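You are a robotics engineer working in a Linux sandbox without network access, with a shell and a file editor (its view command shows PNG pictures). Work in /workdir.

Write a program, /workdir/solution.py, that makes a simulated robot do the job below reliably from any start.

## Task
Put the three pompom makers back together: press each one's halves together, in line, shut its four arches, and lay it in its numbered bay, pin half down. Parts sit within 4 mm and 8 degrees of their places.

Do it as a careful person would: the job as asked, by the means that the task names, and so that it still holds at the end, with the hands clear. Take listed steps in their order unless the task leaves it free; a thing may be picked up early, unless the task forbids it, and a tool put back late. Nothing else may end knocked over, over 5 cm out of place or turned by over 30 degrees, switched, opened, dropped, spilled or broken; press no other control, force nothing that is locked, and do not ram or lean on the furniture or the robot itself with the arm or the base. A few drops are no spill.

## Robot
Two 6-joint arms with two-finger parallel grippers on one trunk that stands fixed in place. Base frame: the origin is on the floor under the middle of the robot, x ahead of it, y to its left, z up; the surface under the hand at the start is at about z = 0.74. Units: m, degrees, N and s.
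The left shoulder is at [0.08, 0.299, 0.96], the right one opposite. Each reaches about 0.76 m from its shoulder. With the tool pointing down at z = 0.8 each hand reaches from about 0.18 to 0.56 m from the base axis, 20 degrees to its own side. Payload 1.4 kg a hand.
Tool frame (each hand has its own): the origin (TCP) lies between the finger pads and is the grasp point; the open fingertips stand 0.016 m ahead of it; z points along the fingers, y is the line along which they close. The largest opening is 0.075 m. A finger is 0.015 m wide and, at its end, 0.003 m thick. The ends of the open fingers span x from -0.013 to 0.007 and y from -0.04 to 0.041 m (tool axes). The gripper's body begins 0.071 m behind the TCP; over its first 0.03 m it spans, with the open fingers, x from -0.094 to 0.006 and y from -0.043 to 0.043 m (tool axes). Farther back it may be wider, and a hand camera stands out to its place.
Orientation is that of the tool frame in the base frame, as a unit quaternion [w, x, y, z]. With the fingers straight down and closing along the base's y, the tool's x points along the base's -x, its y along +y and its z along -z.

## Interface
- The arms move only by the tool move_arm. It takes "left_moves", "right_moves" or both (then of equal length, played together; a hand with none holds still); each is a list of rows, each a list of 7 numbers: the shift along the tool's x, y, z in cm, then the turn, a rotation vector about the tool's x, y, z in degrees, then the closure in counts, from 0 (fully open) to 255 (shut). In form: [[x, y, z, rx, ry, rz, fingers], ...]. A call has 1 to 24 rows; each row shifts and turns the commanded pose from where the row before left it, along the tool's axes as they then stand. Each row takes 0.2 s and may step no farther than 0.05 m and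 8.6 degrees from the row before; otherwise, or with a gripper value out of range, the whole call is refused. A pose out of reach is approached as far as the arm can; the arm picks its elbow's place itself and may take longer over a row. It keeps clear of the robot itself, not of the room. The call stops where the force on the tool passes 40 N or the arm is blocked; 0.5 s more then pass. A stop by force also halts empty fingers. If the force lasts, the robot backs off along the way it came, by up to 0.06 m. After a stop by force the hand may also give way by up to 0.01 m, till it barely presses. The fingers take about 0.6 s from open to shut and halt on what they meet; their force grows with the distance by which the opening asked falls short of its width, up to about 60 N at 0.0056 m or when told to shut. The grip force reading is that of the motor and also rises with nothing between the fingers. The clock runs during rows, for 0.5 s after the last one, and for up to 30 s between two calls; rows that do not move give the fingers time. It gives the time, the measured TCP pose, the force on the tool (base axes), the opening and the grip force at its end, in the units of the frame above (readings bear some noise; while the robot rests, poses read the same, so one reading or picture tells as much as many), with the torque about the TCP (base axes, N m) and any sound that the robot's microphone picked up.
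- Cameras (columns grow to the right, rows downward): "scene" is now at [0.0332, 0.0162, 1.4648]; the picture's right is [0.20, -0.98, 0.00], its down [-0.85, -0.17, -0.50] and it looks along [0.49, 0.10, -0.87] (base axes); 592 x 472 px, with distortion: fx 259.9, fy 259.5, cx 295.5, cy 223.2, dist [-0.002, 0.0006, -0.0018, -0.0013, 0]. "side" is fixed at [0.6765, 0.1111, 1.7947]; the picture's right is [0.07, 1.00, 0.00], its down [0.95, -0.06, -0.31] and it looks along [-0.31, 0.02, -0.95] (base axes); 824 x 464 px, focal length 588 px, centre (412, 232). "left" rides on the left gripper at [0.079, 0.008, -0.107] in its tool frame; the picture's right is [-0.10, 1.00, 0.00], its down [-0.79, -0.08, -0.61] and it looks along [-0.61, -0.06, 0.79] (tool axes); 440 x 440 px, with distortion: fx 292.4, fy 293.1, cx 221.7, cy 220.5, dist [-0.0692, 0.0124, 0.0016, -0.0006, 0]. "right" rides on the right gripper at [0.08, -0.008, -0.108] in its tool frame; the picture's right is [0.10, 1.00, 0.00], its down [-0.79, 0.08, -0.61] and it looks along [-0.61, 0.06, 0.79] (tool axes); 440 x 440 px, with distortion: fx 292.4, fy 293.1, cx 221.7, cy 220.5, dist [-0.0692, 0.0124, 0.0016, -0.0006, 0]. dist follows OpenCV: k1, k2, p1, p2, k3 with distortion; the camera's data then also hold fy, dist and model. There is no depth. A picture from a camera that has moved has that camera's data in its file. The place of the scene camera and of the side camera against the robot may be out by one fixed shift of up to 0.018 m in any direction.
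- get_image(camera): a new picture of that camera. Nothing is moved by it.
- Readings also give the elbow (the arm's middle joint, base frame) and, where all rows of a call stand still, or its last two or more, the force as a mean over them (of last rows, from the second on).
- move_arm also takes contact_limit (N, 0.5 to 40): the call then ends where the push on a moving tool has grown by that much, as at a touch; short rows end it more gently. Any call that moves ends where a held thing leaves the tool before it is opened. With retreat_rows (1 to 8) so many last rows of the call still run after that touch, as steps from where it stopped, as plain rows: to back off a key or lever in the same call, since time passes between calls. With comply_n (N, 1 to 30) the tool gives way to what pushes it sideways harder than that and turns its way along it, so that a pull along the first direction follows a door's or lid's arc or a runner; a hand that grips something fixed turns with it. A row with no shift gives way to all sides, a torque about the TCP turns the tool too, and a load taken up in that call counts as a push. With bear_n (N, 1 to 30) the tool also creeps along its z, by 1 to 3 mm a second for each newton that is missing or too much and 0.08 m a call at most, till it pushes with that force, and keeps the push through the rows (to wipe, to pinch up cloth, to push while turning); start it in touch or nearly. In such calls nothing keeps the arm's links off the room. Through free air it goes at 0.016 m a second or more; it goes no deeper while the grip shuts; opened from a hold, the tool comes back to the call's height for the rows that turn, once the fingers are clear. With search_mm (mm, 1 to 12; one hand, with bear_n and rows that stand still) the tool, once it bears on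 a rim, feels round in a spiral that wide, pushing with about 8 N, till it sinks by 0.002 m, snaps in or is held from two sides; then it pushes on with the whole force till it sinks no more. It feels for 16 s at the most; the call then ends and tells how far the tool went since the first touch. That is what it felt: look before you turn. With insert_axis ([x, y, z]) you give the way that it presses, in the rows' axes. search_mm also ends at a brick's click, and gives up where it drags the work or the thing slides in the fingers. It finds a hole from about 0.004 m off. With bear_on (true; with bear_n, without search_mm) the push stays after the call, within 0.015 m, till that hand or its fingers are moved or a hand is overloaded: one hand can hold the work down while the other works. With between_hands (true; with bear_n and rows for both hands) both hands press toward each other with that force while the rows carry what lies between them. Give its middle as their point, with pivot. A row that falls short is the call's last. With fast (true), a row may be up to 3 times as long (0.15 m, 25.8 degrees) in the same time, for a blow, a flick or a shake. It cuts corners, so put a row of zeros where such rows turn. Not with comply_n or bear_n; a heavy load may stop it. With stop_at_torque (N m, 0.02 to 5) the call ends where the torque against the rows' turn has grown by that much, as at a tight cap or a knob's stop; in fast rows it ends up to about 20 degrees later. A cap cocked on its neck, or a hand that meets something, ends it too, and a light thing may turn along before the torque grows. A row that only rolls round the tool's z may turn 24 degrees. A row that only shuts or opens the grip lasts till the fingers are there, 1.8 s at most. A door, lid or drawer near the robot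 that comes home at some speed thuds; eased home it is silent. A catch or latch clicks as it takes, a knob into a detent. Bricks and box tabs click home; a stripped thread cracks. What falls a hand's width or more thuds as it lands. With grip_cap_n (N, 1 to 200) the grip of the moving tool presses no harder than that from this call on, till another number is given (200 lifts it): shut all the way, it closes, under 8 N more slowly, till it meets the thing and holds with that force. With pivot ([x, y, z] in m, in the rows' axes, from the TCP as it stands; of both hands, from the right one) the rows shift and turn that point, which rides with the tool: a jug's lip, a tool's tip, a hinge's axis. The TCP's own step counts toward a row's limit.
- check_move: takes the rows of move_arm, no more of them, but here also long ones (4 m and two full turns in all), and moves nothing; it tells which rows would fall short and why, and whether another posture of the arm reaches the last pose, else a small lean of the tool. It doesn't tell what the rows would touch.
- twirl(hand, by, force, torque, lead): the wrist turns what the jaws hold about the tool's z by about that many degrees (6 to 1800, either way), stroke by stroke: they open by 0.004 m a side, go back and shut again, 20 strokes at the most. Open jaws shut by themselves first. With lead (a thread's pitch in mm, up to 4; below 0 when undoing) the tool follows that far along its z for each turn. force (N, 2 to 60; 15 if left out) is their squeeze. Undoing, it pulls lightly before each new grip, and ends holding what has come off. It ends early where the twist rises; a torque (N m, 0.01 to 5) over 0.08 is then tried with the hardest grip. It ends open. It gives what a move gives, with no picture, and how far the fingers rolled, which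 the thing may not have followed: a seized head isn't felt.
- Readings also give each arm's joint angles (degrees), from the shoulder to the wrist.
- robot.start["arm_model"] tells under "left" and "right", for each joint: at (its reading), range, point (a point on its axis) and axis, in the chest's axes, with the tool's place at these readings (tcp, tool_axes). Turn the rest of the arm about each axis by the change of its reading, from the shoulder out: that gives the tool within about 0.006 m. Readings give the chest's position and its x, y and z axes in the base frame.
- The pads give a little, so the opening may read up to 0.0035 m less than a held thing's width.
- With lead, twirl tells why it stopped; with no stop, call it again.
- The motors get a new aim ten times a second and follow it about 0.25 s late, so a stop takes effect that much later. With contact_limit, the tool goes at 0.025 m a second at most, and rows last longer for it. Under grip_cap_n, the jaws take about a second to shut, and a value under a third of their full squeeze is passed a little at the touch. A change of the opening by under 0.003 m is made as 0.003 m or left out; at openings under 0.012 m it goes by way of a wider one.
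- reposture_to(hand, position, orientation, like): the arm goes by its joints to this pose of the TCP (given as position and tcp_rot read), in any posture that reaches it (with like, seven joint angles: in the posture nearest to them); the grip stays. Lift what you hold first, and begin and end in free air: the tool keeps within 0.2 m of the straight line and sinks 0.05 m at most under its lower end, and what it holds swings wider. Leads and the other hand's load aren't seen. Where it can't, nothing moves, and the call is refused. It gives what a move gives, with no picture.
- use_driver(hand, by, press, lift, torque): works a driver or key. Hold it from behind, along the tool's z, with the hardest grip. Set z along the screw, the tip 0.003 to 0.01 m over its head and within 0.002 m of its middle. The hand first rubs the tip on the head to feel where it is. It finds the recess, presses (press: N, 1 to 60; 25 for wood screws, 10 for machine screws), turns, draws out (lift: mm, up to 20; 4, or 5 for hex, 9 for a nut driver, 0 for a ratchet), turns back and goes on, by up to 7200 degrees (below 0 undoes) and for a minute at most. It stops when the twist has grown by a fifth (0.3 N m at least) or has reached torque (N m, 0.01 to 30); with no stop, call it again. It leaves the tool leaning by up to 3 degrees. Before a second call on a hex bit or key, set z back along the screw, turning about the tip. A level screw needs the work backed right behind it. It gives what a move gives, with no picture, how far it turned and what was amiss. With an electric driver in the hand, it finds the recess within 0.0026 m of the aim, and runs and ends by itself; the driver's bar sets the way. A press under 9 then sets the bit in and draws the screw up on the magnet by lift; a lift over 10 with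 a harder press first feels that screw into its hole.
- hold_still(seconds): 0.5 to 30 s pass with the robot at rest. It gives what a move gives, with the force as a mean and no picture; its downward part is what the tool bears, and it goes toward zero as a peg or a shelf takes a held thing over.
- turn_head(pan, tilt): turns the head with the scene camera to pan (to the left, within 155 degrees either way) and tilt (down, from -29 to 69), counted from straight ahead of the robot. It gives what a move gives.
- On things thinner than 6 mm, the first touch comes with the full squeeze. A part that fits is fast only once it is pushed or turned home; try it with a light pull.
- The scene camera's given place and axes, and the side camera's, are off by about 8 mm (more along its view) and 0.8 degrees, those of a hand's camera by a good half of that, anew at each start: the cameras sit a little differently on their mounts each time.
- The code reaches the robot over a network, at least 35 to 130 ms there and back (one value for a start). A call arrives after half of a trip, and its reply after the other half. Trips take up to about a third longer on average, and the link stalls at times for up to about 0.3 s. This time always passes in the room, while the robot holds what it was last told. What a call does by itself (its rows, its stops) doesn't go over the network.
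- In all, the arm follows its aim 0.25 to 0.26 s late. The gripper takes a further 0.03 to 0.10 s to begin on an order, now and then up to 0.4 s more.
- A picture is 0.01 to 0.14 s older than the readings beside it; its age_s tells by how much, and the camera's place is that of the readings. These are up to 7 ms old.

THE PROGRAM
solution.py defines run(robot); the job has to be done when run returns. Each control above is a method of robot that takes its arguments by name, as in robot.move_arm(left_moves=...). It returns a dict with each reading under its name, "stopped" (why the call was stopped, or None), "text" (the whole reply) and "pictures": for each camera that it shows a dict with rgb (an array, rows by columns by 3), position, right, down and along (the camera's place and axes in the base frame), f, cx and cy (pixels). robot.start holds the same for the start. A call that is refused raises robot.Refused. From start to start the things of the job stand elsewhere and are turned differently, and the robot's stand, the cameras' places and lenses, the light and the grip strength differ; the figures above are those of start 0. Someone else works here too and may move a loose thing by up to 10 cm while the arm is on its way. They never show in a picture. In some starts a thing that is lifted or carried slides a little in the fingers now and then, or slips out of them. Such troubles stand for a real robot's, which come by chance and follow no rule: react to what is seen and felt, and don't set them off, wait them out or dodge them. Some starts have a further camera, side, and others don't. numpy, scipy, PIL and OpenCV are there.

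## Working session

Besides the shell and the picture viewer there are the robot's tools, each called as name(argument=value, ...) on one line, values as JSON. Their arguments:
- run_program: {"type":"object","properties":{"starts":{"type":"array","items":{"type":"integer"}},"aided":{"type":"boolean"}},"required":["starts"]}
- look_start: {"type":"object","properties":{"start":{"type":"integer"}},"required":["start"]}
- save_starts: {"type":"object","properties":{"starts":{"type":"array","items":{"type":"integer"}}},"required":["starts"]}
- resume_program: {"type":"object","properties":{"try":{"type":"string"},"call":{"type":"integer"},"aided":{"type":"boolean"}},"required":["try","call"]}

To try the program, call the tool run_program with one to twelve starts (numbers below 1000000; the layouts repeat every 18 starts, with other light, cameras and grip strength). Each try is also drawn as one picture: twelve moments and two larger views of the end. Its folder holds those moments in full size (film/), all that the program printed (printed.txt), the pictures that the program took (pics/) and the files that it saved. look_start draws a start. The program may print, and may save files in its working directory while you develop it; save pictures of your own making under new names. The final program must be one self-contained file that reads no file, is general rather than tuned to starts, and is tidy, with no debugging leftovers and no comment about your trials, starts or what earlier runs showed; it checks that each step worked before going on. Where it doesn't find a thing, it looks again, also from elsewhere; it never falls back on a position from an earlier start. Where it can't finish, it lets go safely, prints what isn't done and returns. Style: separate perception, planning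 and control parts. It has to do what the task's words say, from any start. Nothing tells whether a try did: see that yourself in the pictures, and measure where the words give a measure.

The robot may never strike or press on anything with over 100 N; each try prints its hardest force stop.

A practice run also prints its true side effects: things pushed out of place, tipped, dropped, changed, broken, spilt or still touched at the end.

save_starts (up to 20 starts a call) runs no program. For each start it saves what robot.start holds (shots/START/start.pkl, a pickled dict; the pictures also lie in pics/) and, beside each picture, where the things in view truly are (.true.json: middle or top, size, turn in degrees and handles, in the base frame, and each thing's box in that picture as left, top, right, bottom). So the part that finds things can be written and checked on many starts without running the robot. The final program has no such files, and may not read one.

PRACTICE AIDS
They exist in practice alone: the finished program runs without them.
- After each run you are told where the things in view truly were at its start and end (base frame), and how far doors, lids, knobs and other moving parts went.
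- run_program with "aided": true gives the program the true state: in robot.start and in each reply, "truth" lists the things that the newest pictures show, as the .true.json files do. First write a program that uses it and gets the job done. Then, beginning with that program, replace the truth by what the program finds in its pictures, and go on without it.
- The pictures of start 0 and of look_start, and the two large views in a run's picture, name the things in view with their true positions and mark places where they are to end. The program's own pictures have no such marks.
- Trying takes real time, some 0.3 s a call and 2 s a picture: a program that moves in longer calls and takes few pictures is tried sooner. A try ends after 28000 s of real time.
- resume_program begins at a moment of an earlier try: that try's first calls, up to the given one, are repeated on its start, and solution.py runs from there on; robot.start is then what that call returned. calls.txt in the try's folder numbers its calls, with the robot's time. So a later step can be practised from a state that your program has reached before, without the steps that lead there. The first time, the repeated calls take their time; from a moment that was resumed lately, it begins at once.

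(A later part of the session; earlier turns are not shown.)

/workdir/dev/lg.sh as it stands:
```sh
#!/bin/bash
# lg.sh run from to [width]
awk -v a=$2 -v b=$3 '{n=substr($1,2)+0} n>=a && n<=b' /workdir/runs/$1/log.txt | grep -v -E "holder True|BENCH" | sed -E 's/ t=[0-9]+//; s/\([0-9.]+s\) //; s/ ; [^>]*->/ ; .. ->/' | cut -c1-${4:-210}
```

```bash
cd /workdir/runs; /workdir/dev/lg.sh 023_start104 268 410 | grep -v "^#[0-9]*     [ps]"; /workdir/dev/lg.sh 023_start104 614 690
```

```text
#272 SURVEY 5 fits [0.93, 0.92, 0.94, 0.92, 0.82]
#272     H (617.2,23.5,2.4 yaw 0.8 tilt 0.3) [] lm20 chi 1.5/1.0 err [-12.84   6.48   2.41] 1 tt0
#272     m38 (453.5,-13.6,15.9 yaw -70.2 tilt 1.4) [ 1. -0.  1.  0.] lm1 chi 0.8/0.0 err [-8.18  5.35 -0.1 ] 1 tt0
#272 ROUTE p58 left cost 0.3 pitch 0 head -40 True (506.7,287.6,17.4 yaw 7.0 tilt 1.7) -> (450.0,176.0,16.0 yaw -85.0 tilt 0.0)
#275  locate l p58 0.93[1.1 -0.0 -2.1 | -2.0 -0.2 -0.3] -> (507.9,287.5,15.5 yaw 6.7 tilt 0.3) [168. 170.] lm6 chi 0.7/0.5 err [-13.1    5.52  -0.49] 1 tt0
#277  locate l p58 0.90[0.0 2.8 -1.0 | -0.9 0.3 0.2] -> (508.0,290.3,15.0 yaw 7.0 tilt 1.0) [168. 170.] lm7 chi 2.2/1.7 err [-12.97   8.27  -1.  ] 1 tt0
#281  shut l gap 8.1
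#283  load l p58 0.87[-1.0 -1.1 -0.2 | 0.6 -0.3 -0.2] gap 8.1 err [-13.08   8.2    1.76] 1 tt1
#285  load l p58 0.88[-0.1 -0.1 -0.1 | 0.1 0.1 0.0] gap 8.1 err [-12.09   6.73  -0.2 ] 1 tt1
#292  locate l p58 0.91[0.5 0.0 1.5 | 0.2 1.7 0.3] -> (452.3,174.7,16.0 yaw -84.8 tilt 0.7) [168. 170.] lm1 chi 1.4/0.0 err [-11.75   6.67   0.02] 1 tt0
#292 ROUTE s58 right cost 7.3 pitch 35 head -30 True (575.7,-238.6,-1.1 yaw 12.2 tilt 1.9) -> (452.3,174.7,16.0 yaw 95.2 tilt 0.0)
#296  locate r s58 0.85[1.9 -0.1 -0.3 | 0.8 0.4 0.5] -> (576.6,-238.6,-0.8 yaw 12.6 tilt 0.9) [169. 170.] lm6 chi 1.8/0.7 err [-5.45  6.44 -0.78] 2 tt0
#298  locate r s58 0.80[-0.6 -2.8 -0.5 | 0.2 0.2 -0.3] -> (575.4,-240.9,-0.9 yaw 12.3 tilt 0.6) [169. 170.] lm7 chi 1.1/1.2 err [-6.64  4.1  -0.87] 1 tt0
#305  shut r gap 41.1
#307  load r s58 0.83[-0.3 -1.3 0.9 | -0.6 0.2 -0.3] gap 41.1 err [-6.64  4.3   1.29] 1 tt1
#307 JOINED 58 FAILED [ 117.33 -414.33   25.    -83.  ]
#307 !!! Looking again, because a place is out of reach.
#332 SURVEY 29 fits [0.92, 0.92, 0.94, 0.92, 0.8, 0.42, 0.37, 0.46, 0.41, 0.52, 0.52, 0.42, 0.32, 0.48, 0.42, 0.38, 0.42, 0.43, 0.41, 0.41, 0.29, 0.37, 0.26, 0.5, 0.49, 0.53, 0.45, 0.44, 0.48]
#332     H (618.0,24.0,1.6 yaw 0.7 tilt 0.1) [] lm24 chi 0.9/0.6 err [-12.01   7.04   1.62] 1 tt0
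#332 ROUTE p58 left cost 0.1 pitch 0 head 140 True (451.4,174.8,16.3 yaw 95.0 tilt 1.1) -> (450.0,101.0,16.0 yaw 110.0 tilt 0.0)
#335  locate l p58 0.92[-0.4 -1.5 -1.7 | 0.5 0.3 -0.1] -> (451.5,173.7,14.9 yaw 94.9 tilt 0.9) [170. 168.] lm2 chi 1.6/0.3 err [-12.46   5.71  -1.07] 1 tt0
#337  locate l p58 0.90[0.1 -0.1 0.2 | 0.2 -0.3 -0.0] -> (451.6,173.7,15.4 yaw 94.9 tilt 0.4) [170. 168.] lm3 chi 1.0/0.3 err [-12.39   5.7   -0.6 ] 1 tt0
#344  shut l gap 7.8
#346  load l p58 0.89[-2.1 2.0 -0.0 | -0.5 -0.0 -0.1] gap 7.8 err [-12.17   6.05   0.54] 1 tt0
#348  load l p58 0.88[0.1 0.1 0.1 | -0.1 0.2 0.2] gap 8.1 err [-10.66   5.48   0.1 ] 1 tt1
#355  locate l p58 0.91[1.9 0.5 2.4 | -0.0 0.5 0.1] -> (453.4,101.1,16.4 yaw 110.2 tilt 0.4) [170. 167.] lm1 chi 0.8/0.0 err [-9.56  6.46  0.36] 1 tt0
#355 ROUTE s58 right cost 4.3 pitch 28 head -30 True (577.7,-240.4,-1.3 yaw 12.5 tilt 1.4) -> (453.4,101.1,16.4 yaw 110.2 tilt 0.0)
#359  locate r s58 0.86[0.3 -0.1 0.5 | 0.8 0.5 0.4] -> (577.7,-240.4,-0.6 yaw 12.8 tilt 0.5) [169. 170.] lm2 chi 1.0/0.2 err [-6.59  6.6  -0.62] 1 tt0
#361  locate r s58 0.81[0.2 -2.5 -0.0 | 0.1 0.1 -0.2] -> (577.6,-242.7,-0.5 yaw 12.6 tilt 0.3) [169. 170.] lm3 chi 0.6/1.1 err [-6.69  4.3  -0.5 ] 1 tt0
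#369  shut r gap 41.1
#371  load r s58 0.82[0.4 1.1 0.6 | 0.5 0.0 -0.0] gap 41.1 err [-6.18  4.41  0.59] 1 tt1
#373  locate r p58 0.88[-0.7 -0.6 -1.0 | 0.7 0.4 0.8] 0.80[-0.1 -0.4 0.2 | -0.3 0.3 -0.1] -> (453.8,100.7,15.5 yaw 111.0 tilt 0.7) [169. 167.] lm2 chi 1.4/0.6 err [-9.2   6.04 -0.46] 2 tt0
#375  over 0.85[1.4 -2.8 -0.2 | -0.4 -0.6 -0.5] 0.79[0.0 -0.0 0.0 | -0.1 -0.2 -0.0] [0.85, 0.79] rel [0.4 5.6 17.9 | 0.2 -0.8 0.3] true [ 0.    5.67 18.    1.  ]
#379  over 0.83[0.3 0.4 0.3 | 0.1 0.1 -0.1] 0.78[0.0 0.2 -0.1 | 0.0 -0.1 0.1] [0.84, 0.78] rel [-0.3 -0.3 12.9 | -1.1 -0.8 0.0] true [-1.   -0.33 13.    0.  ]
#380  lowered (456.0,98.7,18.1 yaw 110.4 tilt 1.1) (455.5,98.4,15.5 yaw 110.4 tilt 0.0) [4.4, 4.7, 2.4] ''
#381    heard  snap
#381  bear r 24 [-0.7, -0.7, 22.9] (450.6,93.4,9.0 yaw 110.4 tilt 2.4) ' snap'
#381    heard  snap
#381 JOINED 58 FAILED [-0.33 -0.33  1.   -1.  ]
#381 !!! Looking again, because the right hand's move was refused: row 1 steps farther than a row can; nothing moved.
#382    heard  snap
#382 !!! While letting go: the right hand's move was refused: row 1 steps farther than a row can; nothing moved.
#382    heard  snap
#382 !!! While letting go: the right hand's move was refused: row 1 steps farther than a row can; nothing moved.
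#383 !!! While letting go: the right hand was stopped: stopped in row 1 (right hand): the force on the tool passed its limit at 40 N (the readings are from after the stop); the commanded pose is now the measure
#401 SURVEY 42 fits [0.65, 0.66, 0.88, 0.65, 0.55, 0.66, 0.88, 0.52, 0.52, 0.51, 0.51, 0.58, 0.56, 0.88, 0.66, 0.88, 0.95, 0.92, 0.32, 0.45, 0.39, 0.39, 0.44, 0.44, 0.29, 0.34, 0.3, 0.33, 0.43, 0.27, 0.4, 0.28,
#401     H (618.1,24.5,1.7 yaw 0.7 tilt 0.2) [] lm25 chi 1.0/0.2 err [-11.94   7.53   1.72] 1 tt0
#401 ROUTE p48 left cost 1.2 pitch 28 head 20 True (564.4,383.9,16.5 yaw 12.3 tilt 1.0) -> (412.5,-149.0,16.0 yaw -70.0 tilt 0.0)
#404  locate l p48 0.85[3.0 1.9 -3.8 | 1.0 -0.5 -0.3] -> (567.2,386.0,13.4 yaw 12.1 tilt 0.6) [170. 169.] lm8 chi 2.5/0.8 err [-13.77   8.97  -2.64] 1 tt0
#406  locate l p48 0.79[-0.3 2.3 0.6 | -0.3 0.0 0.1] -> (566.5,388.0,14.4 yaw 12.2 tilt 0.5) [170. 169.] lm9 chi 1.4/1.5 err [-14.49  11.    -1.63] 1 tt0
#614 SURVEY 42 fits [0.65, 0.84, 0.65, 0.84, 0.66, 0.85, 0.5, 0.48, 0.55, 0.57, 0.54, 0.56, 0.53, 0.56, 0.88, 0.65, 0.84, 0.93, 0.39, 0.42, 0.48, 0.39, 0.4, 0.48, 0.46, 0.51, 0.5, 0.37, 0.38, 0.3, 0.44, 0.5, 0.
#614     H (618.1,24.6,1.1 yaw 1.5 tilt 0.1) [] lm34 chi 0.6/0.7 err [-11.91   7.65   1.09] 0 tt0
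#614     m48 (624.2,36.1,27.9 yaw 2.4 tilt 0.9) [-0.  1. -0. -0.] -- err [-16.82   8.07   3.92] 0 tt0
#614     p58 (442.2,95.4,16.2 yaw 118.2 tilt 0.3) [170. 172.] -- err [-11.49   5.07   0.2 ] 0 tt0
#614     s58 (442.2,95.4,16.2 yaw 118.2 tilt 0.3) [168. 173.] -- err [-11.82   5.07  -0.8 ] 1 tt0
#614 ROUTE p58 left cost 0.1 pitch 0 head -100 True (442.2,95.4,16.2 yaw 118.2 tilt 0.3) -> (425.0,1.0,16.0 yaw 125.0 tilt 0.0)
#617  locate l p58 0.89[-3.2 -0.8 -0.8 | 0.8 -1.5 0.6] 0.87[-2.7 -1.0 0.1 | 0.4 0.1 -0.4] -> (439.0,94.6,15.4 yaw 118.9 tilt 1.3) [169. 169.] -- err [-14.69   4.25  -0.64] 1 tt0
#619  locate l p58 0.83[1.4 -0.7 -0.5 | 0.6 -0.0 0.3] 0.84[1.0 -0.1 -0.5 | 0.2 -0.4 0.1] -> (440.4,93.9,14.8 yaw 119.2 tilt 1.7) [169. 169.] -- err [-13.31   3.57  -1.15] 1 tt0
#631 !!! Looking again, because the left hand was stopped: stopped in row 1 (left hand): the arm was blocked (hand on something outside); the commanded pose is now the measured one.
#650 SURVEY 42 fits [0.66, 0.86, 0.67, 0.86, 0.69, 0.87, 0.54, 0.5, 0.54, 0.57, 0.52, 0.52, 0.55, 0.57, 0.88, 0.65, 0.85, 0.87, 0.37, 0.43, 0.41, 0.32, 0.33, 0.47, 0.29, 0.33, 0.34, 0.32, 0.37, 0.29, 0.3, 0.36,
#650     H (617.8,24.8,1.3 yaw 1.4 tilt 0.1) [] lm34 chi 0.7/0.5 err [-12.18   7.81   1.34] 0 tt0
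#650     m48 (626.4,39.6,26.3 yaw 0.7 tilt 1.1) [-0.  0.  0. -0.] -- err [-14.58  11.58   2.32] -1 tt0
#650     p58 (444.7,92.6,15.8 yaw 119.0 tilt 0.2) [171. 171.] -- err [-11.28   5.63  -0.22] 0 tt0
#650     s58 (444.7,92.6,15.8 yaw 119.0 tilt 0.2) [168. 173.] -- err [-10.95   5.96  -1.22] 1 tt0
#650 ROUTE p58 left cost 0.1 pitch 10 head -80 True (444.7,92.6,15.8 yaw 119.0 tilt 0.2) -> (437.5,1.0,16.0 yaw 125.0 tilt 0.0)
#653  locate l p58 0.79[-0.9 -1.9 -3.7 | 3.9 -2.4 1.8] 0.88[-2.0 -1.2 0.4 | 0.1 0.5 0.1] -> (443.8,90.7,12.1 yaw 120.9 tilt 4.6) [169. 171.] -- err [-12.18   3.75  -3.91] 2 tt0
#655  locate l p58 0.69[-0.5 0.7 0.5 | 0.3 -2.6 -0.4] 0.84[-0.1 -0.3 -0.3 | 0.0 0.2 0.3] -> (443.3,91.5,12.6 yaw 120.6 tilt 6.6) [169. 170.] -- err [-12.73   4.47  -3.4 ] 2 tt0
#666 !!! Looking again, because the left hand was stopped: stopped in row 1 (left hand): the arm was blocked (hand on something outside); the commanded pose is now the measured one.
#685 SURVEY 42 fits [0.62, 0.36, 0.64, 0.88, 0.64, 0.62, 0.64, 0.87, 0.42, 0.35, 0.6, 0.64, 0.43, 0.47, 0.88, 0.64, 0.88, 0.93, 0.44, 0.42, 0.39, 0.39, 0.48, 0.46, 0.42, 0.39, 0.27, 0.36, 0.37, 0.37, 0.39, 0.45
#685     H (618.3,24.9,0.7 yaw 1.3 tilt 0.2) [] lm38 chi 0.4/0.5 err [-11.67   7.94   0.66] 0 tt0
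#685     m48 (626.7,36.4,25.7 yaw 2.4 tilt 0.6) [-0.  0.  0. -0.] -- err [-14.29   8.39   1.68] 0 tt0
#685     p58 (463.1,100.6,15.6 yaw 117.9 tilt 0.3) [171. 171.] -- err [-12.21   5.61  -0.43] -0 tt0
#685     s58 (463.1,100.6,15.6 yaw 117.9 tilt 0.3) [168. 173.] -- err [-11.88   5.61  -1.43] 1 tt0
#685 ROUTE p58 left cost 0.0 pitch 0 head 120 True (463.1,100.6,15.6 yaw 117.9 tilt 0.3) -> (425.0,26.0,16.0 yaw 110.0 tilt 0.0)
#689  locate l p58 FAILED 0.81[-0.2 -1.4 -11.6 | -3.2 4.5 0.4] 0.87[0.5 0.1 0.7 | -0.2 -0.1 -0.1] -> (463.1,100.6,15.6 yaw 117.9 tilt 0.3) [171. 171.] -- err [-12.21   5.61  -0.43] -0 tt0
#689 !!! Looking again, because the 58 mm pin half is not where it was.
```

```bash
cd /workdir/runs; ls 023_start0 | grep -v -E "^(c|o|s|j)[0-9]" ; ls 023_start0/film; grep -A14 -E "^#(269|270) " 023_start0/calls_full.txt | grep -E "^#|position|joint|elbow|force" | cut -c1-200;  for n in 703 704 705 706 707 708 709 710 711 712; do grep -A14 -E "^#$n " 023_start0/calls_full.txt | grep -E "^#|left_position|left_contact|left_joint|reach" | cut -c1-200 | tr '\n' ' '; echo; done; /workdir/dev/lg.sh 023_start104 700 730
```

```text
_t.jpg
calls.txt
calls_full.txt
film
film.png
log.txt
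pics
printed.txt
records.pkl
solution.py
00_0s.png
01_65s.png
02_117s.png
03_187s.png
04_299s.png
05_490s.png
06_831s.png
07_1027s.png
08_1267s.png
09_1564s.png
10_1932s.png
11_2331s.png
#269 move_arm {'left_moves': 19} stopped=None
left_position: [0.3556, -0.2102, 0.7895]
left_contact_force: [-4.7, 6.8, 3.5]
left_grip_force: 0.0
left_joint angles: [47.9, 69.5, 0.0, 53.5, 29.4, 57.2, 62.5]
left_elbow: [0.2389, 0.1021, 1.0532]
right_position: [0.3399, -0.2424, 0.8032]
right_contact_force: [0.3, -0.3, 8.5]
#270 move_arm {'left_moves': 6} stopped=stopped in row 6 (left hand): the force on the tool passed its limit at 40 N (the readings are from after the stop); the commanded pose is now the measured one
left_position: [0.3597, -0.2259, 0.7779]
left_contact_force: [1.9, -2.3, -0.4]
left_grip_force: 0.2
left_joint angles: [49.4, 73.2, 0.0, 47.4, 30.7, 61.4, 64.6]
left_elbow: [0.237, 0.093, 1.0359]
right_position: [0.3372, -0.2393, 0.8072]
right_contact_force: [0.3, 0.9, 0.2]
#703 move_arm {'left_moves': 1} stopped=None left_position: [0.3947, -0.1176, 0.8222] left_contact_force: [-0.4, -0.7, 0.9] left_joint angles: [51.8, 53.6, 0.0, 63.1, 40.2, 97.2, 21.2] 
#704 move_arm {'left_moves': 3} stopped=None left_position: [0.4024, -0.1179, 0.8014] left_contact_force: [-3.4, 1.8, 0.7] left_joint angles: [50.9, 57.3, 0.0, 60.8, 39.5, 96.2, 21.1] 
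#705 move_arm {'left_moves': 1} stopped=None left_position: [0.4032, -0.1181, 0.8012] left_contact_force: [3.6, -6.3, 2.1] left_joint angles: [50.9, 57.3, 0.0, 60.9, 39.3, 96.4, 21.1] 
#706 move_arm {'left_moves': 1} stopped=None left_position: [0.403, -0.1182, 0.801] left_contact_force: [2.0, -2.6, 2.4] left_joint angles: [51.0, 57.3, 0.0, 60.9, 39.3, 96.5, 21.1] 
#707 move_arm {'left_moves': 1} stopped=None left_position: [0.4035, -0.1173, 0.8007] left_contact_force: [1.5, -3.2, 1.6] left_joint angles: [51.0, 57.3, 0.0, 61.0, 39.2, 96.8, 21.0] 
#708 move_arm {'left_moves': 1} stopped=None left_position: [0.403, -0.1177, 0.8004] left_contact_force: [-5.1, 4.3, 3.1] left_joint angles: [51.0, 57.4, 0.0, 61.0, 39.2, 96.6, 21.1] 
#709 move_arm {'left_moves': 1} stopped=None left_position: [0.403, -0.1178, 0.8008] left_contact_force: [3.2, -4.1, 2.6] left_joint angles: [51.0, 57.3, 0.0, 61.0, 39.2, 96.7, 21.1] 
#710 move_arm {'left_moves': 6} stopped=None left_position: [0.4075, -0.1206, 0.7986] left_contact_force: [-4.1, 3.9, 7.1] left_joint angles: [50.8, 58.0, 0.0, 60.3, 38.4, 96.4, 20.6] 
#711 move_arm {'left_moves': 3, 'grip_cap_n': 30} stopped=None left_position: [0.4124, -0.1225, 0.7947] left_contact_force: [-1.9, 2.2, 5.4] left_joint angles: [50.4, 58.8, 0.0, 59.9, 37.2, 96.0, 20.4] 
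#712 move_arm {'left_moves': 1} stopped=None left_position: [0.4128, -0.1232, 0.7967] left_contact_force: [-1.4, 1.2, -0.3] left_joint angles: [50.5, 58.7, 0.0, 59.7, 37.3, 96.2, 20.3] left hand out of reach, approached as far as the arm can: row 1 (row 1: the arm can't take that pose from this posture; short by 0.0 m and 3.0 degrees) 
#707 SURVEY 42 fits [0.63, 0.85, 0.64, 0.82, 0.44, 0.5, 0.47, 0.46, 0.59, 0.61, 0.57, 0.45, 0.5, 0.56, 0.88, 0.65, 0.8, 0.86, 0.3, 0.37, 0.49, 0.45, 0.69, 0.29, 0.69, 0.77, 0.78, 0.46, 0.47, 0.37, 0.38, 0.35, 0
#707     H (618.1,23.9,1.7 yaw 1.4 tilt 0.1) [] lm38 chi 0.8/1.1 err [-11.85   6.91   1.66] 0 tt0
#707     m48 (626.6,37.6,26.4 yaw 2.0 tilt 0.4) [-1.  1. -1. -0.] -- err [-14.41   9.62   2.41] 0 tt0
#707     p58 (461.3,100.6,17.0 yaw 118.7 tilt 0.5) [169. 170.] -- err [-14.04   5.63   1.03] 1 tt0
#707     s58 (461.3,100.6,17.0 yaw 118.7 tilt 0.5) [167. 173.] -- err [-13.7    5.63   0.03] 2 tt0
#707     m38 (775.3,-208.4,23.2 yaw 24.6 tilt 2.2) [172. 168. 164. 169.] -- err [ 285.99 -169.7     7.19] 87 tt0
#707 !!! Looking again, because no way was found to carry the 38 mm maker.
#725 SURVEY 43 fits [0.63, 0.9, 0.66, 0.9, 0.62, 0.54, 0.46, 0.46, 0.66, 0.87, 0.59, 0.59, 0.47, 0.47, 0.89, 0.66, 0.9, 0.9, 0.74, 0.38, 0.41, 0.47, 0.44, 0.45, 0.52, 0.45, 0.47, 0.34, 0.42, 0.46, 0.5, 0.52, 0.
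#725     H (616.7,24.3,2.3 yaw 1.4 tilt 0.1) [] lm42 chi 1.1/0.1 err [-13.29   7.28   2.28] 0 tt0
#725     m48 (624.7,35.6,27.2 yaw 2.4 tilt 0.3) [-0.  0. -0. -0.] -- err [-16.31   7.57   3.19] 0 tt0
#725     m38 (781.9,-204.8,19.2 yaw 25.2 tilt 5.5) [171. 168. 164. 169.] -- err [ 292.52 -166.11    3.15] 87 tt0
#725     p58 (462.6,100.1,16.4 yaw 118.3 tilt 0.5) [170. 170.] -- err [-12.72   5.09   0.37] 0 tt0
#725     s58 (462.6,100.1,16.4 yaw 118.3 tilt 0.5) [168. 173.] -- err [-12.38   5.09  -0.63] 1 tt0
#725 !!! Looking again, because no way was found to carry the 38 mm maker.
```

```bash
cd /workdir/runs; /workdir/dev/lg.sh 023_start3 150 215 | grep -E "ROUTE|m48|over|lowered|locate . H"; echo; /workdir/dev/lg.sh 023_start3 305 397 | grep -v "^#[0-9]*     "; /workdir/dev/lg.sh 023_start3 840 875
```

```text
#151  over 0.88[-0.3 -0.9 -0.6 | 0.0 0.0 0.2] 0.74[-0.0 0.0 -0.0 | 0.0 0.1 0.0] [0.88, 0.74] rel [-0.7 -0.8 17.7 | -0.1 0.1 -0.1] true [-1. -1. 18.  0.]
#157  over 0.85[0.4 -0.4 -0.1 | -0.1 -0.0 -0.0] 0.74[-0.0 0.1 -0.1 | 0.2 0.1 0.1] [0.85, 0.74] rel [-0.9 -0.1 11.5 | 0.4 0.1 -0.1] true [-1.33  0.   12.    0.  ]
#162  over 0.84[0.3 0.1 -0.1 | -0.1 -0.1 -0.1] 0.74[-0.0 -0.0 -0.0 | -0.1 0.0 0.0] [0.84, 0.74] rel [-0.4 -0.4 12.7 | -0.1 -0.3 -0.1] true [-0.67 -0.33 13.    0.  ]
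#163  lowered (441.6,22.1,17.3 yaw 125.3 tilt 0.3) (442.4,22.5,16.6 yaw 125.4 tilt 0.0) [-1.1, -1.1, 3.0] ''
#168  load r m48 0.76[-0.1 -0.0 0.1 | 0.0 0.6 0.0] gap 33.9 err [ 1.28 -1.64  0.92] 0 tt0
#176  locate r m48 0.81[0.8 -0.0 0.5 | -0.2 0.3 0.1] -> (443.8,23.0,16.5 yaw 125.5 tilt 0.1) [169. 169. 167. 170.] lm1 chi 0.4/0.0 err [-0.52 -0.29  0.52] 1 tt0
#180  locate r m48 0.82[2.3 -2.0 1.9 | 0.5 0.3 -0.3] -> (447.1,20.7,17.5 yaw -54.8 tilt 0.3) [169. 169. 170. 167.] lm1 chi 1.3/0.0 err [ 2.78 -2.64  1.52] 0 tt0
#184  locate l m48 0.79[-4.5 -0.4 -1.9 | -0.3 0.0 -0.5] -> (444.2,20.0,15.8 yaw -55.3 tilt 0.1) [169. 170. 170. 168.] lm2 chi 0.2/0.6 err [-0.11 -3.34 -0.18] -0 tt0
#208  locate r m48 0.84[-5.1 0.4 -1.0 | 0.6 -0.3 0.9] -> (440.2,19.8,16.6 yaw -54.0 tilt 0.5) [-0. -0. -0. -1.] lm1 chi 1.0/0.0 err [ 1.19 -3.53  0.59] -0 tt0
#208 ROUTE m48 left cost 2.2 pitch 35 head -0 True (440.2,19.8,16.6 yaw -54.0 tilt 0.5) -> (634.6,71.6,23.6 yaw -0.7 tilt 0.0)
#213  locate l m48 0.86[0.3 1.1 -0.6 | -0.6 -0.3 0.5] -> (440.2,20.7,15.9 yaw -53.6 tilt 0.4) [-0. -2. -0. -0.] lm2 chi 0.6/0.4 err [ 1.2  -2.63 -0.09] 0 tt0
#215  locate l m48 0.83[0.0 0.9 0.0 | 0.4 0.3 0.1] -> (440.2,21.4,16.0 yaw -53.4 tilt 0.2) [-0. -2. -0. -1.] lm3 chi 0.4/0.5 err [ 1.2  -1.9  -0.02] 1 tt0

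#306  locate r m58 0.82[0.5 -0.2 0.8 | 0.4 0.5 -0.1] -> (432.2,-29.7,16.3 yaw 110.3 tilt 0.5) [169. 167. 170. 170.] lm1 chi 0.9/0.0 err [ 0.49 -3.03  0.33] 0 tt0
#306 JOINED 58 [0. 0. 1. 0.]
#307  shut r gap 0.0
#309  locate r m58 0.83[0.4 -0.5 1.0 | -0.2 -0.1 -0.3] -> (432.8,-30.4,16.9 yaw -70.0 tilt 0.2) [168. 169. 169. 170.] lm1 chi 0.8/0.0 err [ 1.14 -3.69  0.95] 0 tt0
#310  shut l gap 0.0
#313  locate l m58 0.80[-0.9 -1.0 -1.1 | -0.3 -0.2 -0.0] -> (432.1,-31.2,15.8 yaw -70.0 tilt 0.1) [167. 169. 169. 170.] lm2 chi 0.2/0.4 err [ 0.43 -4.57 -0.15] -0 tt0
#318  bear r 10 [1.4, 0.7, 9.7] (436.7,-43.1,44.1 yaw -175.3 tilt 34.5) ''
#329  bear l 10 [0.6, -0.4, 9.3] (432.4,-21.8,42.6 yaw -175.0 tilt 34.4) ''
#338  locate r m58 0.86[-0.3 0.7 -0.7 | 0.1 0.1 0.2] -> (433.1,-30.4,16.4 yaw -69.9 tilt 0.1) [ 4. -0. -0.  0.] lm1 chi 0.5/0.0 err [ 1.07 -3.78  0.45] 0 tt0
#338 SHUT 58 [4.6, 0.0, 0.0, 0.0]
#338 ROUTE m58 left cost 4.9 pitch 45 head -0 True (433.1,-30.4,16.4 yaw -69.9 tilt 0.1) -> (637.1,1.3,24.8 yaw -0.1 tilt 0.0)
#344  locate l m58 0.86[0.1 0.1 -0.6 | -0.4 -0.2 -0.0] -> (433.2,-30.2,15.9 yaw -69.9 tilt 0.3) [ 4. -2. -0. -0.] lm2 chi 0.6/0.1 err [ 1.2  -3.56 -0.14] 0 tt0
#346  locate l m58 0.81[0.3 1.1 -0.2 | 0.5 0.0 0.1] -> (433.4,-29.2,15.8 yaw -69.8 tilt 0.1) [ 4. -1. -1. -1.] lm3 chi 0.3/0.4 err [ 1.4  -2.49 -0.23] 0 tt0
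#353  shut l gap 58.4
#358  shut l gap 58.1
#360  load l m58 0.63[1.7 -2.5 -0.0 | -1.5 -0.5 -0.1] ; 0.64[1.6 -2.2 0.1 | -1.2 -0.4 -0.2] gap 58.1 err [ 3.67 -3.45  0.47] -3 tt1
#362  locate l H 0.65[1.0 -0.3 -2.0 | 0.1 0.3 -0.0] 0.73[-2.4 -0.3 0.4 | -0.2 1.5 2.5] ; .. -> (629.3,65.0,-0.1 yaw -0.1 tilt 0.3) [] lm19 chi 0.2/0.4 err [-0.7  -1.98 -0.11] -0 tt0
#365  over 0.55[2.3 3.3 -0.6 | 0.1 -0.1 0.5] 0.78[0.2 0.1 0.1 | 0.3 -0.1 1.0] [0.55, 0.78] rel [-1.7 -3.0 16.2 | 0.1 -0.1 0.3] true bay [-1. -2. 17.] 0 tt0
#371  over 0.55[0.2 -0.1 -0.0 | 0.2 -0.3 -0.0] 0.79[0.3 -0.0 0.1 | 0.2 -0.1 0.9] [0.55, 0.8] rel [1.4 0.6 19.7 | 0.8 -1.0 1.2] true bay [ 2.    1.67 20.  ] 1 tt1
#374  over 0.56[0.0 0.4 0.3 | 0.3 0.2 0.1] 0.79[0.4 -0.0 -0.1 | 0.3 -3.7 1.2] [0.56, 0.79] rel [1.1 1.5 14.0 | 1.4 -4.0 1.4] true bay [ 2.  3. 14.] 1 tt5
#376  over 0.55[0.5 -0.6 1.0 | 0.1 -0.4 -0.2] 0.79[0.4 -0.0 -0.0 | 0.3 -3.7 1.3] [0.55, 0.81] rel [1.7 1.8 19.7 | 0.4 -4.0 1.8] true bay [ 3.  3. 19.] 1 tt5
#378  over 0.54[-0.4 -1.3 0.8 | 0.3 -0.3 -0.1] 0.79[0.4 -0.1 -0.0 | 0.3 -3.7 1.2] [0.54, 0.8] rel [-0.0 1.8 19.2 | 0.7 -3.5 1.2] true bay [ 1.  3. 19.] 1 tt4
#380  over 0.56[-0.5 -0.1 0.7 | 0.2 -0.3 -0.0] 0.79[0.4 -0.0 -0.0 | 0.2 -3.7 1.3] [0.56, 0.8] rel [1.6 -0.7 20.0 | -0.1 -3.8 1.2] true bay [ 3.    0.33 20.  ] 1 tt4
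#382  over 0.54[-0.2 -0.2 0.4 | 0.3 -0.1 0.1] 0.78[0.4 -0.1 -0.0 | 0.3 -3.6 1.2] [0.54, 0.79] rel [-1.0 1.3 18.3 | 0.4 -3.1 1.3] true bay [ 0.    2.33 18.  ] 1 tt4
#384  over 0.56[0.1 -0.9 1.0 | 0.3 -0.4 -0.2] 0.79[0.5 -0.0 -0.0 | 0.2 -3.6 1.3] [0.56, 0.81] rel [2.2 -0.1 21.3 | 0.1 -4.0 1.5] true bay [ 3.  1. 21.] 1 tt5
#386  over 0.54[0.2 1.9 0.4 | 0.2 -0.0 0.3] 0.79[0.4 -0.1 -0.0 | 0.2 -3.6 1.2] [0.54, 0.8] rel [-1.1 0.2 18.2 | 0.2 -3.1 0.9] true bay [ 0.    1.33 18.  ] 1 tt4
#388  over 0.55[-0.5 -0.6 -0.3 | 0.3 -0.2 -0.1] 0.79[0.5 -0.0 -0.0 | 0.2 -3.7 1.3] [0.55, 0.8] rel [1.7 0.1 18.9 | 0.1 -3.8 1.5] true bay [ 3.  1. 19.] 1 tt4
#390  over 0.55[0.0 -0.9 0.8 | 0.2 -0.2 -0.0] 0.79[0.4 -0.0 -0.0 | 0.2 -3.6 1.3] [0.55, 0.81] rel [0.4 0.2 19.4 | 0.1 -3.6 1.4] true bay [ 1.33  1.33 19.  ] 1 tt4
#392  over 0.54[-0.3 0.2 -0.2 | 0.3 -0.3 -0.0] 0.79[0.5 -0.0 -0.0 | 0.2 -3.6 1.3] [0.54, 0.8] rel [-0.0 0.9 19.1 | 0.4 -3.6 1.4] true bay [ 1.  2. 20.] 1 tt4
#394  over 0.58[0.8 1.2 -0.5 | 0.2 -0.3 0.0] 0.79[0.5 -0.0 -0.0 | 0.3 -3.6 1.3] [0.58, 0.8] rel [2.3 -1.3 23.8 | -0.2 -4.0 1.3] true bay [ 3.   -0.33 24.  ] 1 tt5
#396  over 0.57[-0.5 -0.9 -0.3 | 0.4 -0.3 -0.1] 0.79[0.5 -0.1 -0.0 | 0.2 -3.6 1.2] [0.57, 0.8] rel [2.3 -0.2 21.8 | 0.3 -4.1 1.4] true bay [ 3.33  1.   23.  ] 1 tt5
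#397  lowered FAILED (637.7,3.4,39.6 yaw 0.2 tilt 0.6) (631.1,66.3,-0.1 yaw 0.1 tilt 0.0) [-0.1, 0.7, 0.2] ''
#397 SEATED 58 FAILED None bay [-1.    2.33 17.  ] 1 tt4 [-0.0, -0.0, -0.0, -0.0] [ 0.   -0.33  1.    0.  ]
#397 !!! Looking again, because the 58 mm maker does not go home on the holder.
#843 SURVEY 22 fits [0.94, 0.91, 0.77, 0.96, 0.96, 0.6, 0.67, 0.59, 0.69, 0.53, 0.47, 0.53, 0.49, 0.29, 0.4, 0.53, 0.51, 0.96, 0.61, 0.81, 0.77, 0.85]
#843     H (625.0,66.3,0.3 yaw 0.4 tilt 0.2) [] lm55 chi 0.5/2.2 err [-5.    3.25  0.28] 0 tt0
#843     s38 (546.0,-359.6,-1.1 yaw 7.0 tilt 1.0) [118. 166.] lm1 chi 0.5/0.0 err [ 2.04  4.41 -1.07] 1 tt0
#843     p38 (439.5,-26.3,14.5 yaw 110.8 tilt 0.8) [172. 168.] lm11 chi 1.2/0.4 err [ 0.13  0.66 -1.47] 1 tt0
#843     m48 (636.9,78.4,23.7 yaw 2.2 tilt 0.5) [-0.  1. -0.  0.] -- err [-4.1   4.78 -0.26] 1 tt0
#843     m58 (636.2,4.5,22.9 yaw -1.4 tilt 1.6) [-0. -0.  0. -1.] -- err [-1.78  3.46 -1.1 ] 2 tt0
#843 ROUTE s38 right cost 0.7 pitch 10 head 15 True (546.0,-359.6,-1.1 yaw 7.0 tilt 1.0) -> (439.5,-26.3,14.5 yaw -69.2 tilt 0.0)
#846  locate r s38 0.73[0.6 -8.9 8.8 | -2.2 -6.6 -9.0] ; .. -> (545.8,-368.3,6.3 yaw -1.9 tilt 7.3) [117. 173.] lm2 chi 3.9/6.8 err [ 1.8  -4.3   6.28] -8 tt0
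#848  locate r s38 0.69[2.0 -0.4 -2.3 | -8.0 -1.4 -1.6] ; .. -> (547.6,-368.7,3.5 yaw -2.5 tilt 13.9) [117. 173.] lm3 chi 6.8/5.6 err [ 3.64 -4.71  3.55] -9 tt0
#857  shut r gap 1.4
#857 JOINED 38 FAILED [ 105.33 -337.67  -18.     80.  ]
#857 !!! Looking again, because the grip on the 38 mm socket half failed.
#861    heard  thud, thud
#874 SURVEY 33 fits [0.93, 0.89, 0.47, 0.96, 0.96, 0.6, 0.52, 0.56, 0.5, 0.43, 0.5, 0.56, 0.48, 0.53, 0.68, 0.55, 0.53, 0.96, 0.6, 0.49, 0.52, 0.56, 0.52, 0.49, 0.45, 0.31, 0.34, 0.43, 0.45, 0.47, 0.61, 0.5, 0.
#874     H (627.7,67.7,0.1 yaw 0.5 tilt 0.2) [] lm55 chi 0.4/1.5 err [-2.29  4.68  0.05] 1 tt0
#874     p38 (440.2,-25.3,14.8 yaw 110.8 tilt 0.5) [172. 168.] lm12 chi 0.9/0.2 err [ 0.84  1.66 -1.25] 1 tt0
#874     m48 (637.6,77.2,22.8 yaw 1.6 tilt 0.9) [-0.  0.  0.  0.] -- err [-3.44  3.51 -1.16] 1 tt0
#874     m58 (638.9,5.0,22.6 yaw -1.5 tilt 0.4) [-0. -0. -0. -0.] -- err [ 0.94  3.99 -1.41] 2 tt0
#874 !!! Looking again, because not all parts were found.
```

```bash
cd /workdir; ls; wc -l src/*.py; ls dev; ls runs
```

```text
dev
pics
runs
shots
solution.py
src
start0
tmp
tools_view.py
   121 src/0_head.py
   238 src/1_shapes.py
   264 src/2_fit.py
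   218 src/3_find.py
   187 src/4_calib.py
   187 src/5_control.py
   311 src/6_plan.py
   188 src/7_scene.py
   344 src/8_job.py
  2058 total
__pycache__
base.py
build.py
calib.py
calib2.py
cam.py
case.py
dry.py
dv.py
e1.py
ed.py
fing.py
fing2.py
full.py
hold.py
kin.py
lg.sh
mont.py
plot.py
pom.py
refine.py
reinit.py
shape.py
tr.py
vis.py
x1.py
x2.py
x3.py
x4.py
x5.py
x6.py
x7.py
x8.py
x9.py
002_start0
003_start0
004_start0
005_start0
006_start0
007_start4
008_start0
009_start0
010_start0
011_start0
012_start0
013_start0
014_start0
015_start0
016_start0
017_start0
018_start0
020_start0
021_start0
021_start12
022_start0
022_start12
023_start0
023_start101
023_start104
023_start3
```

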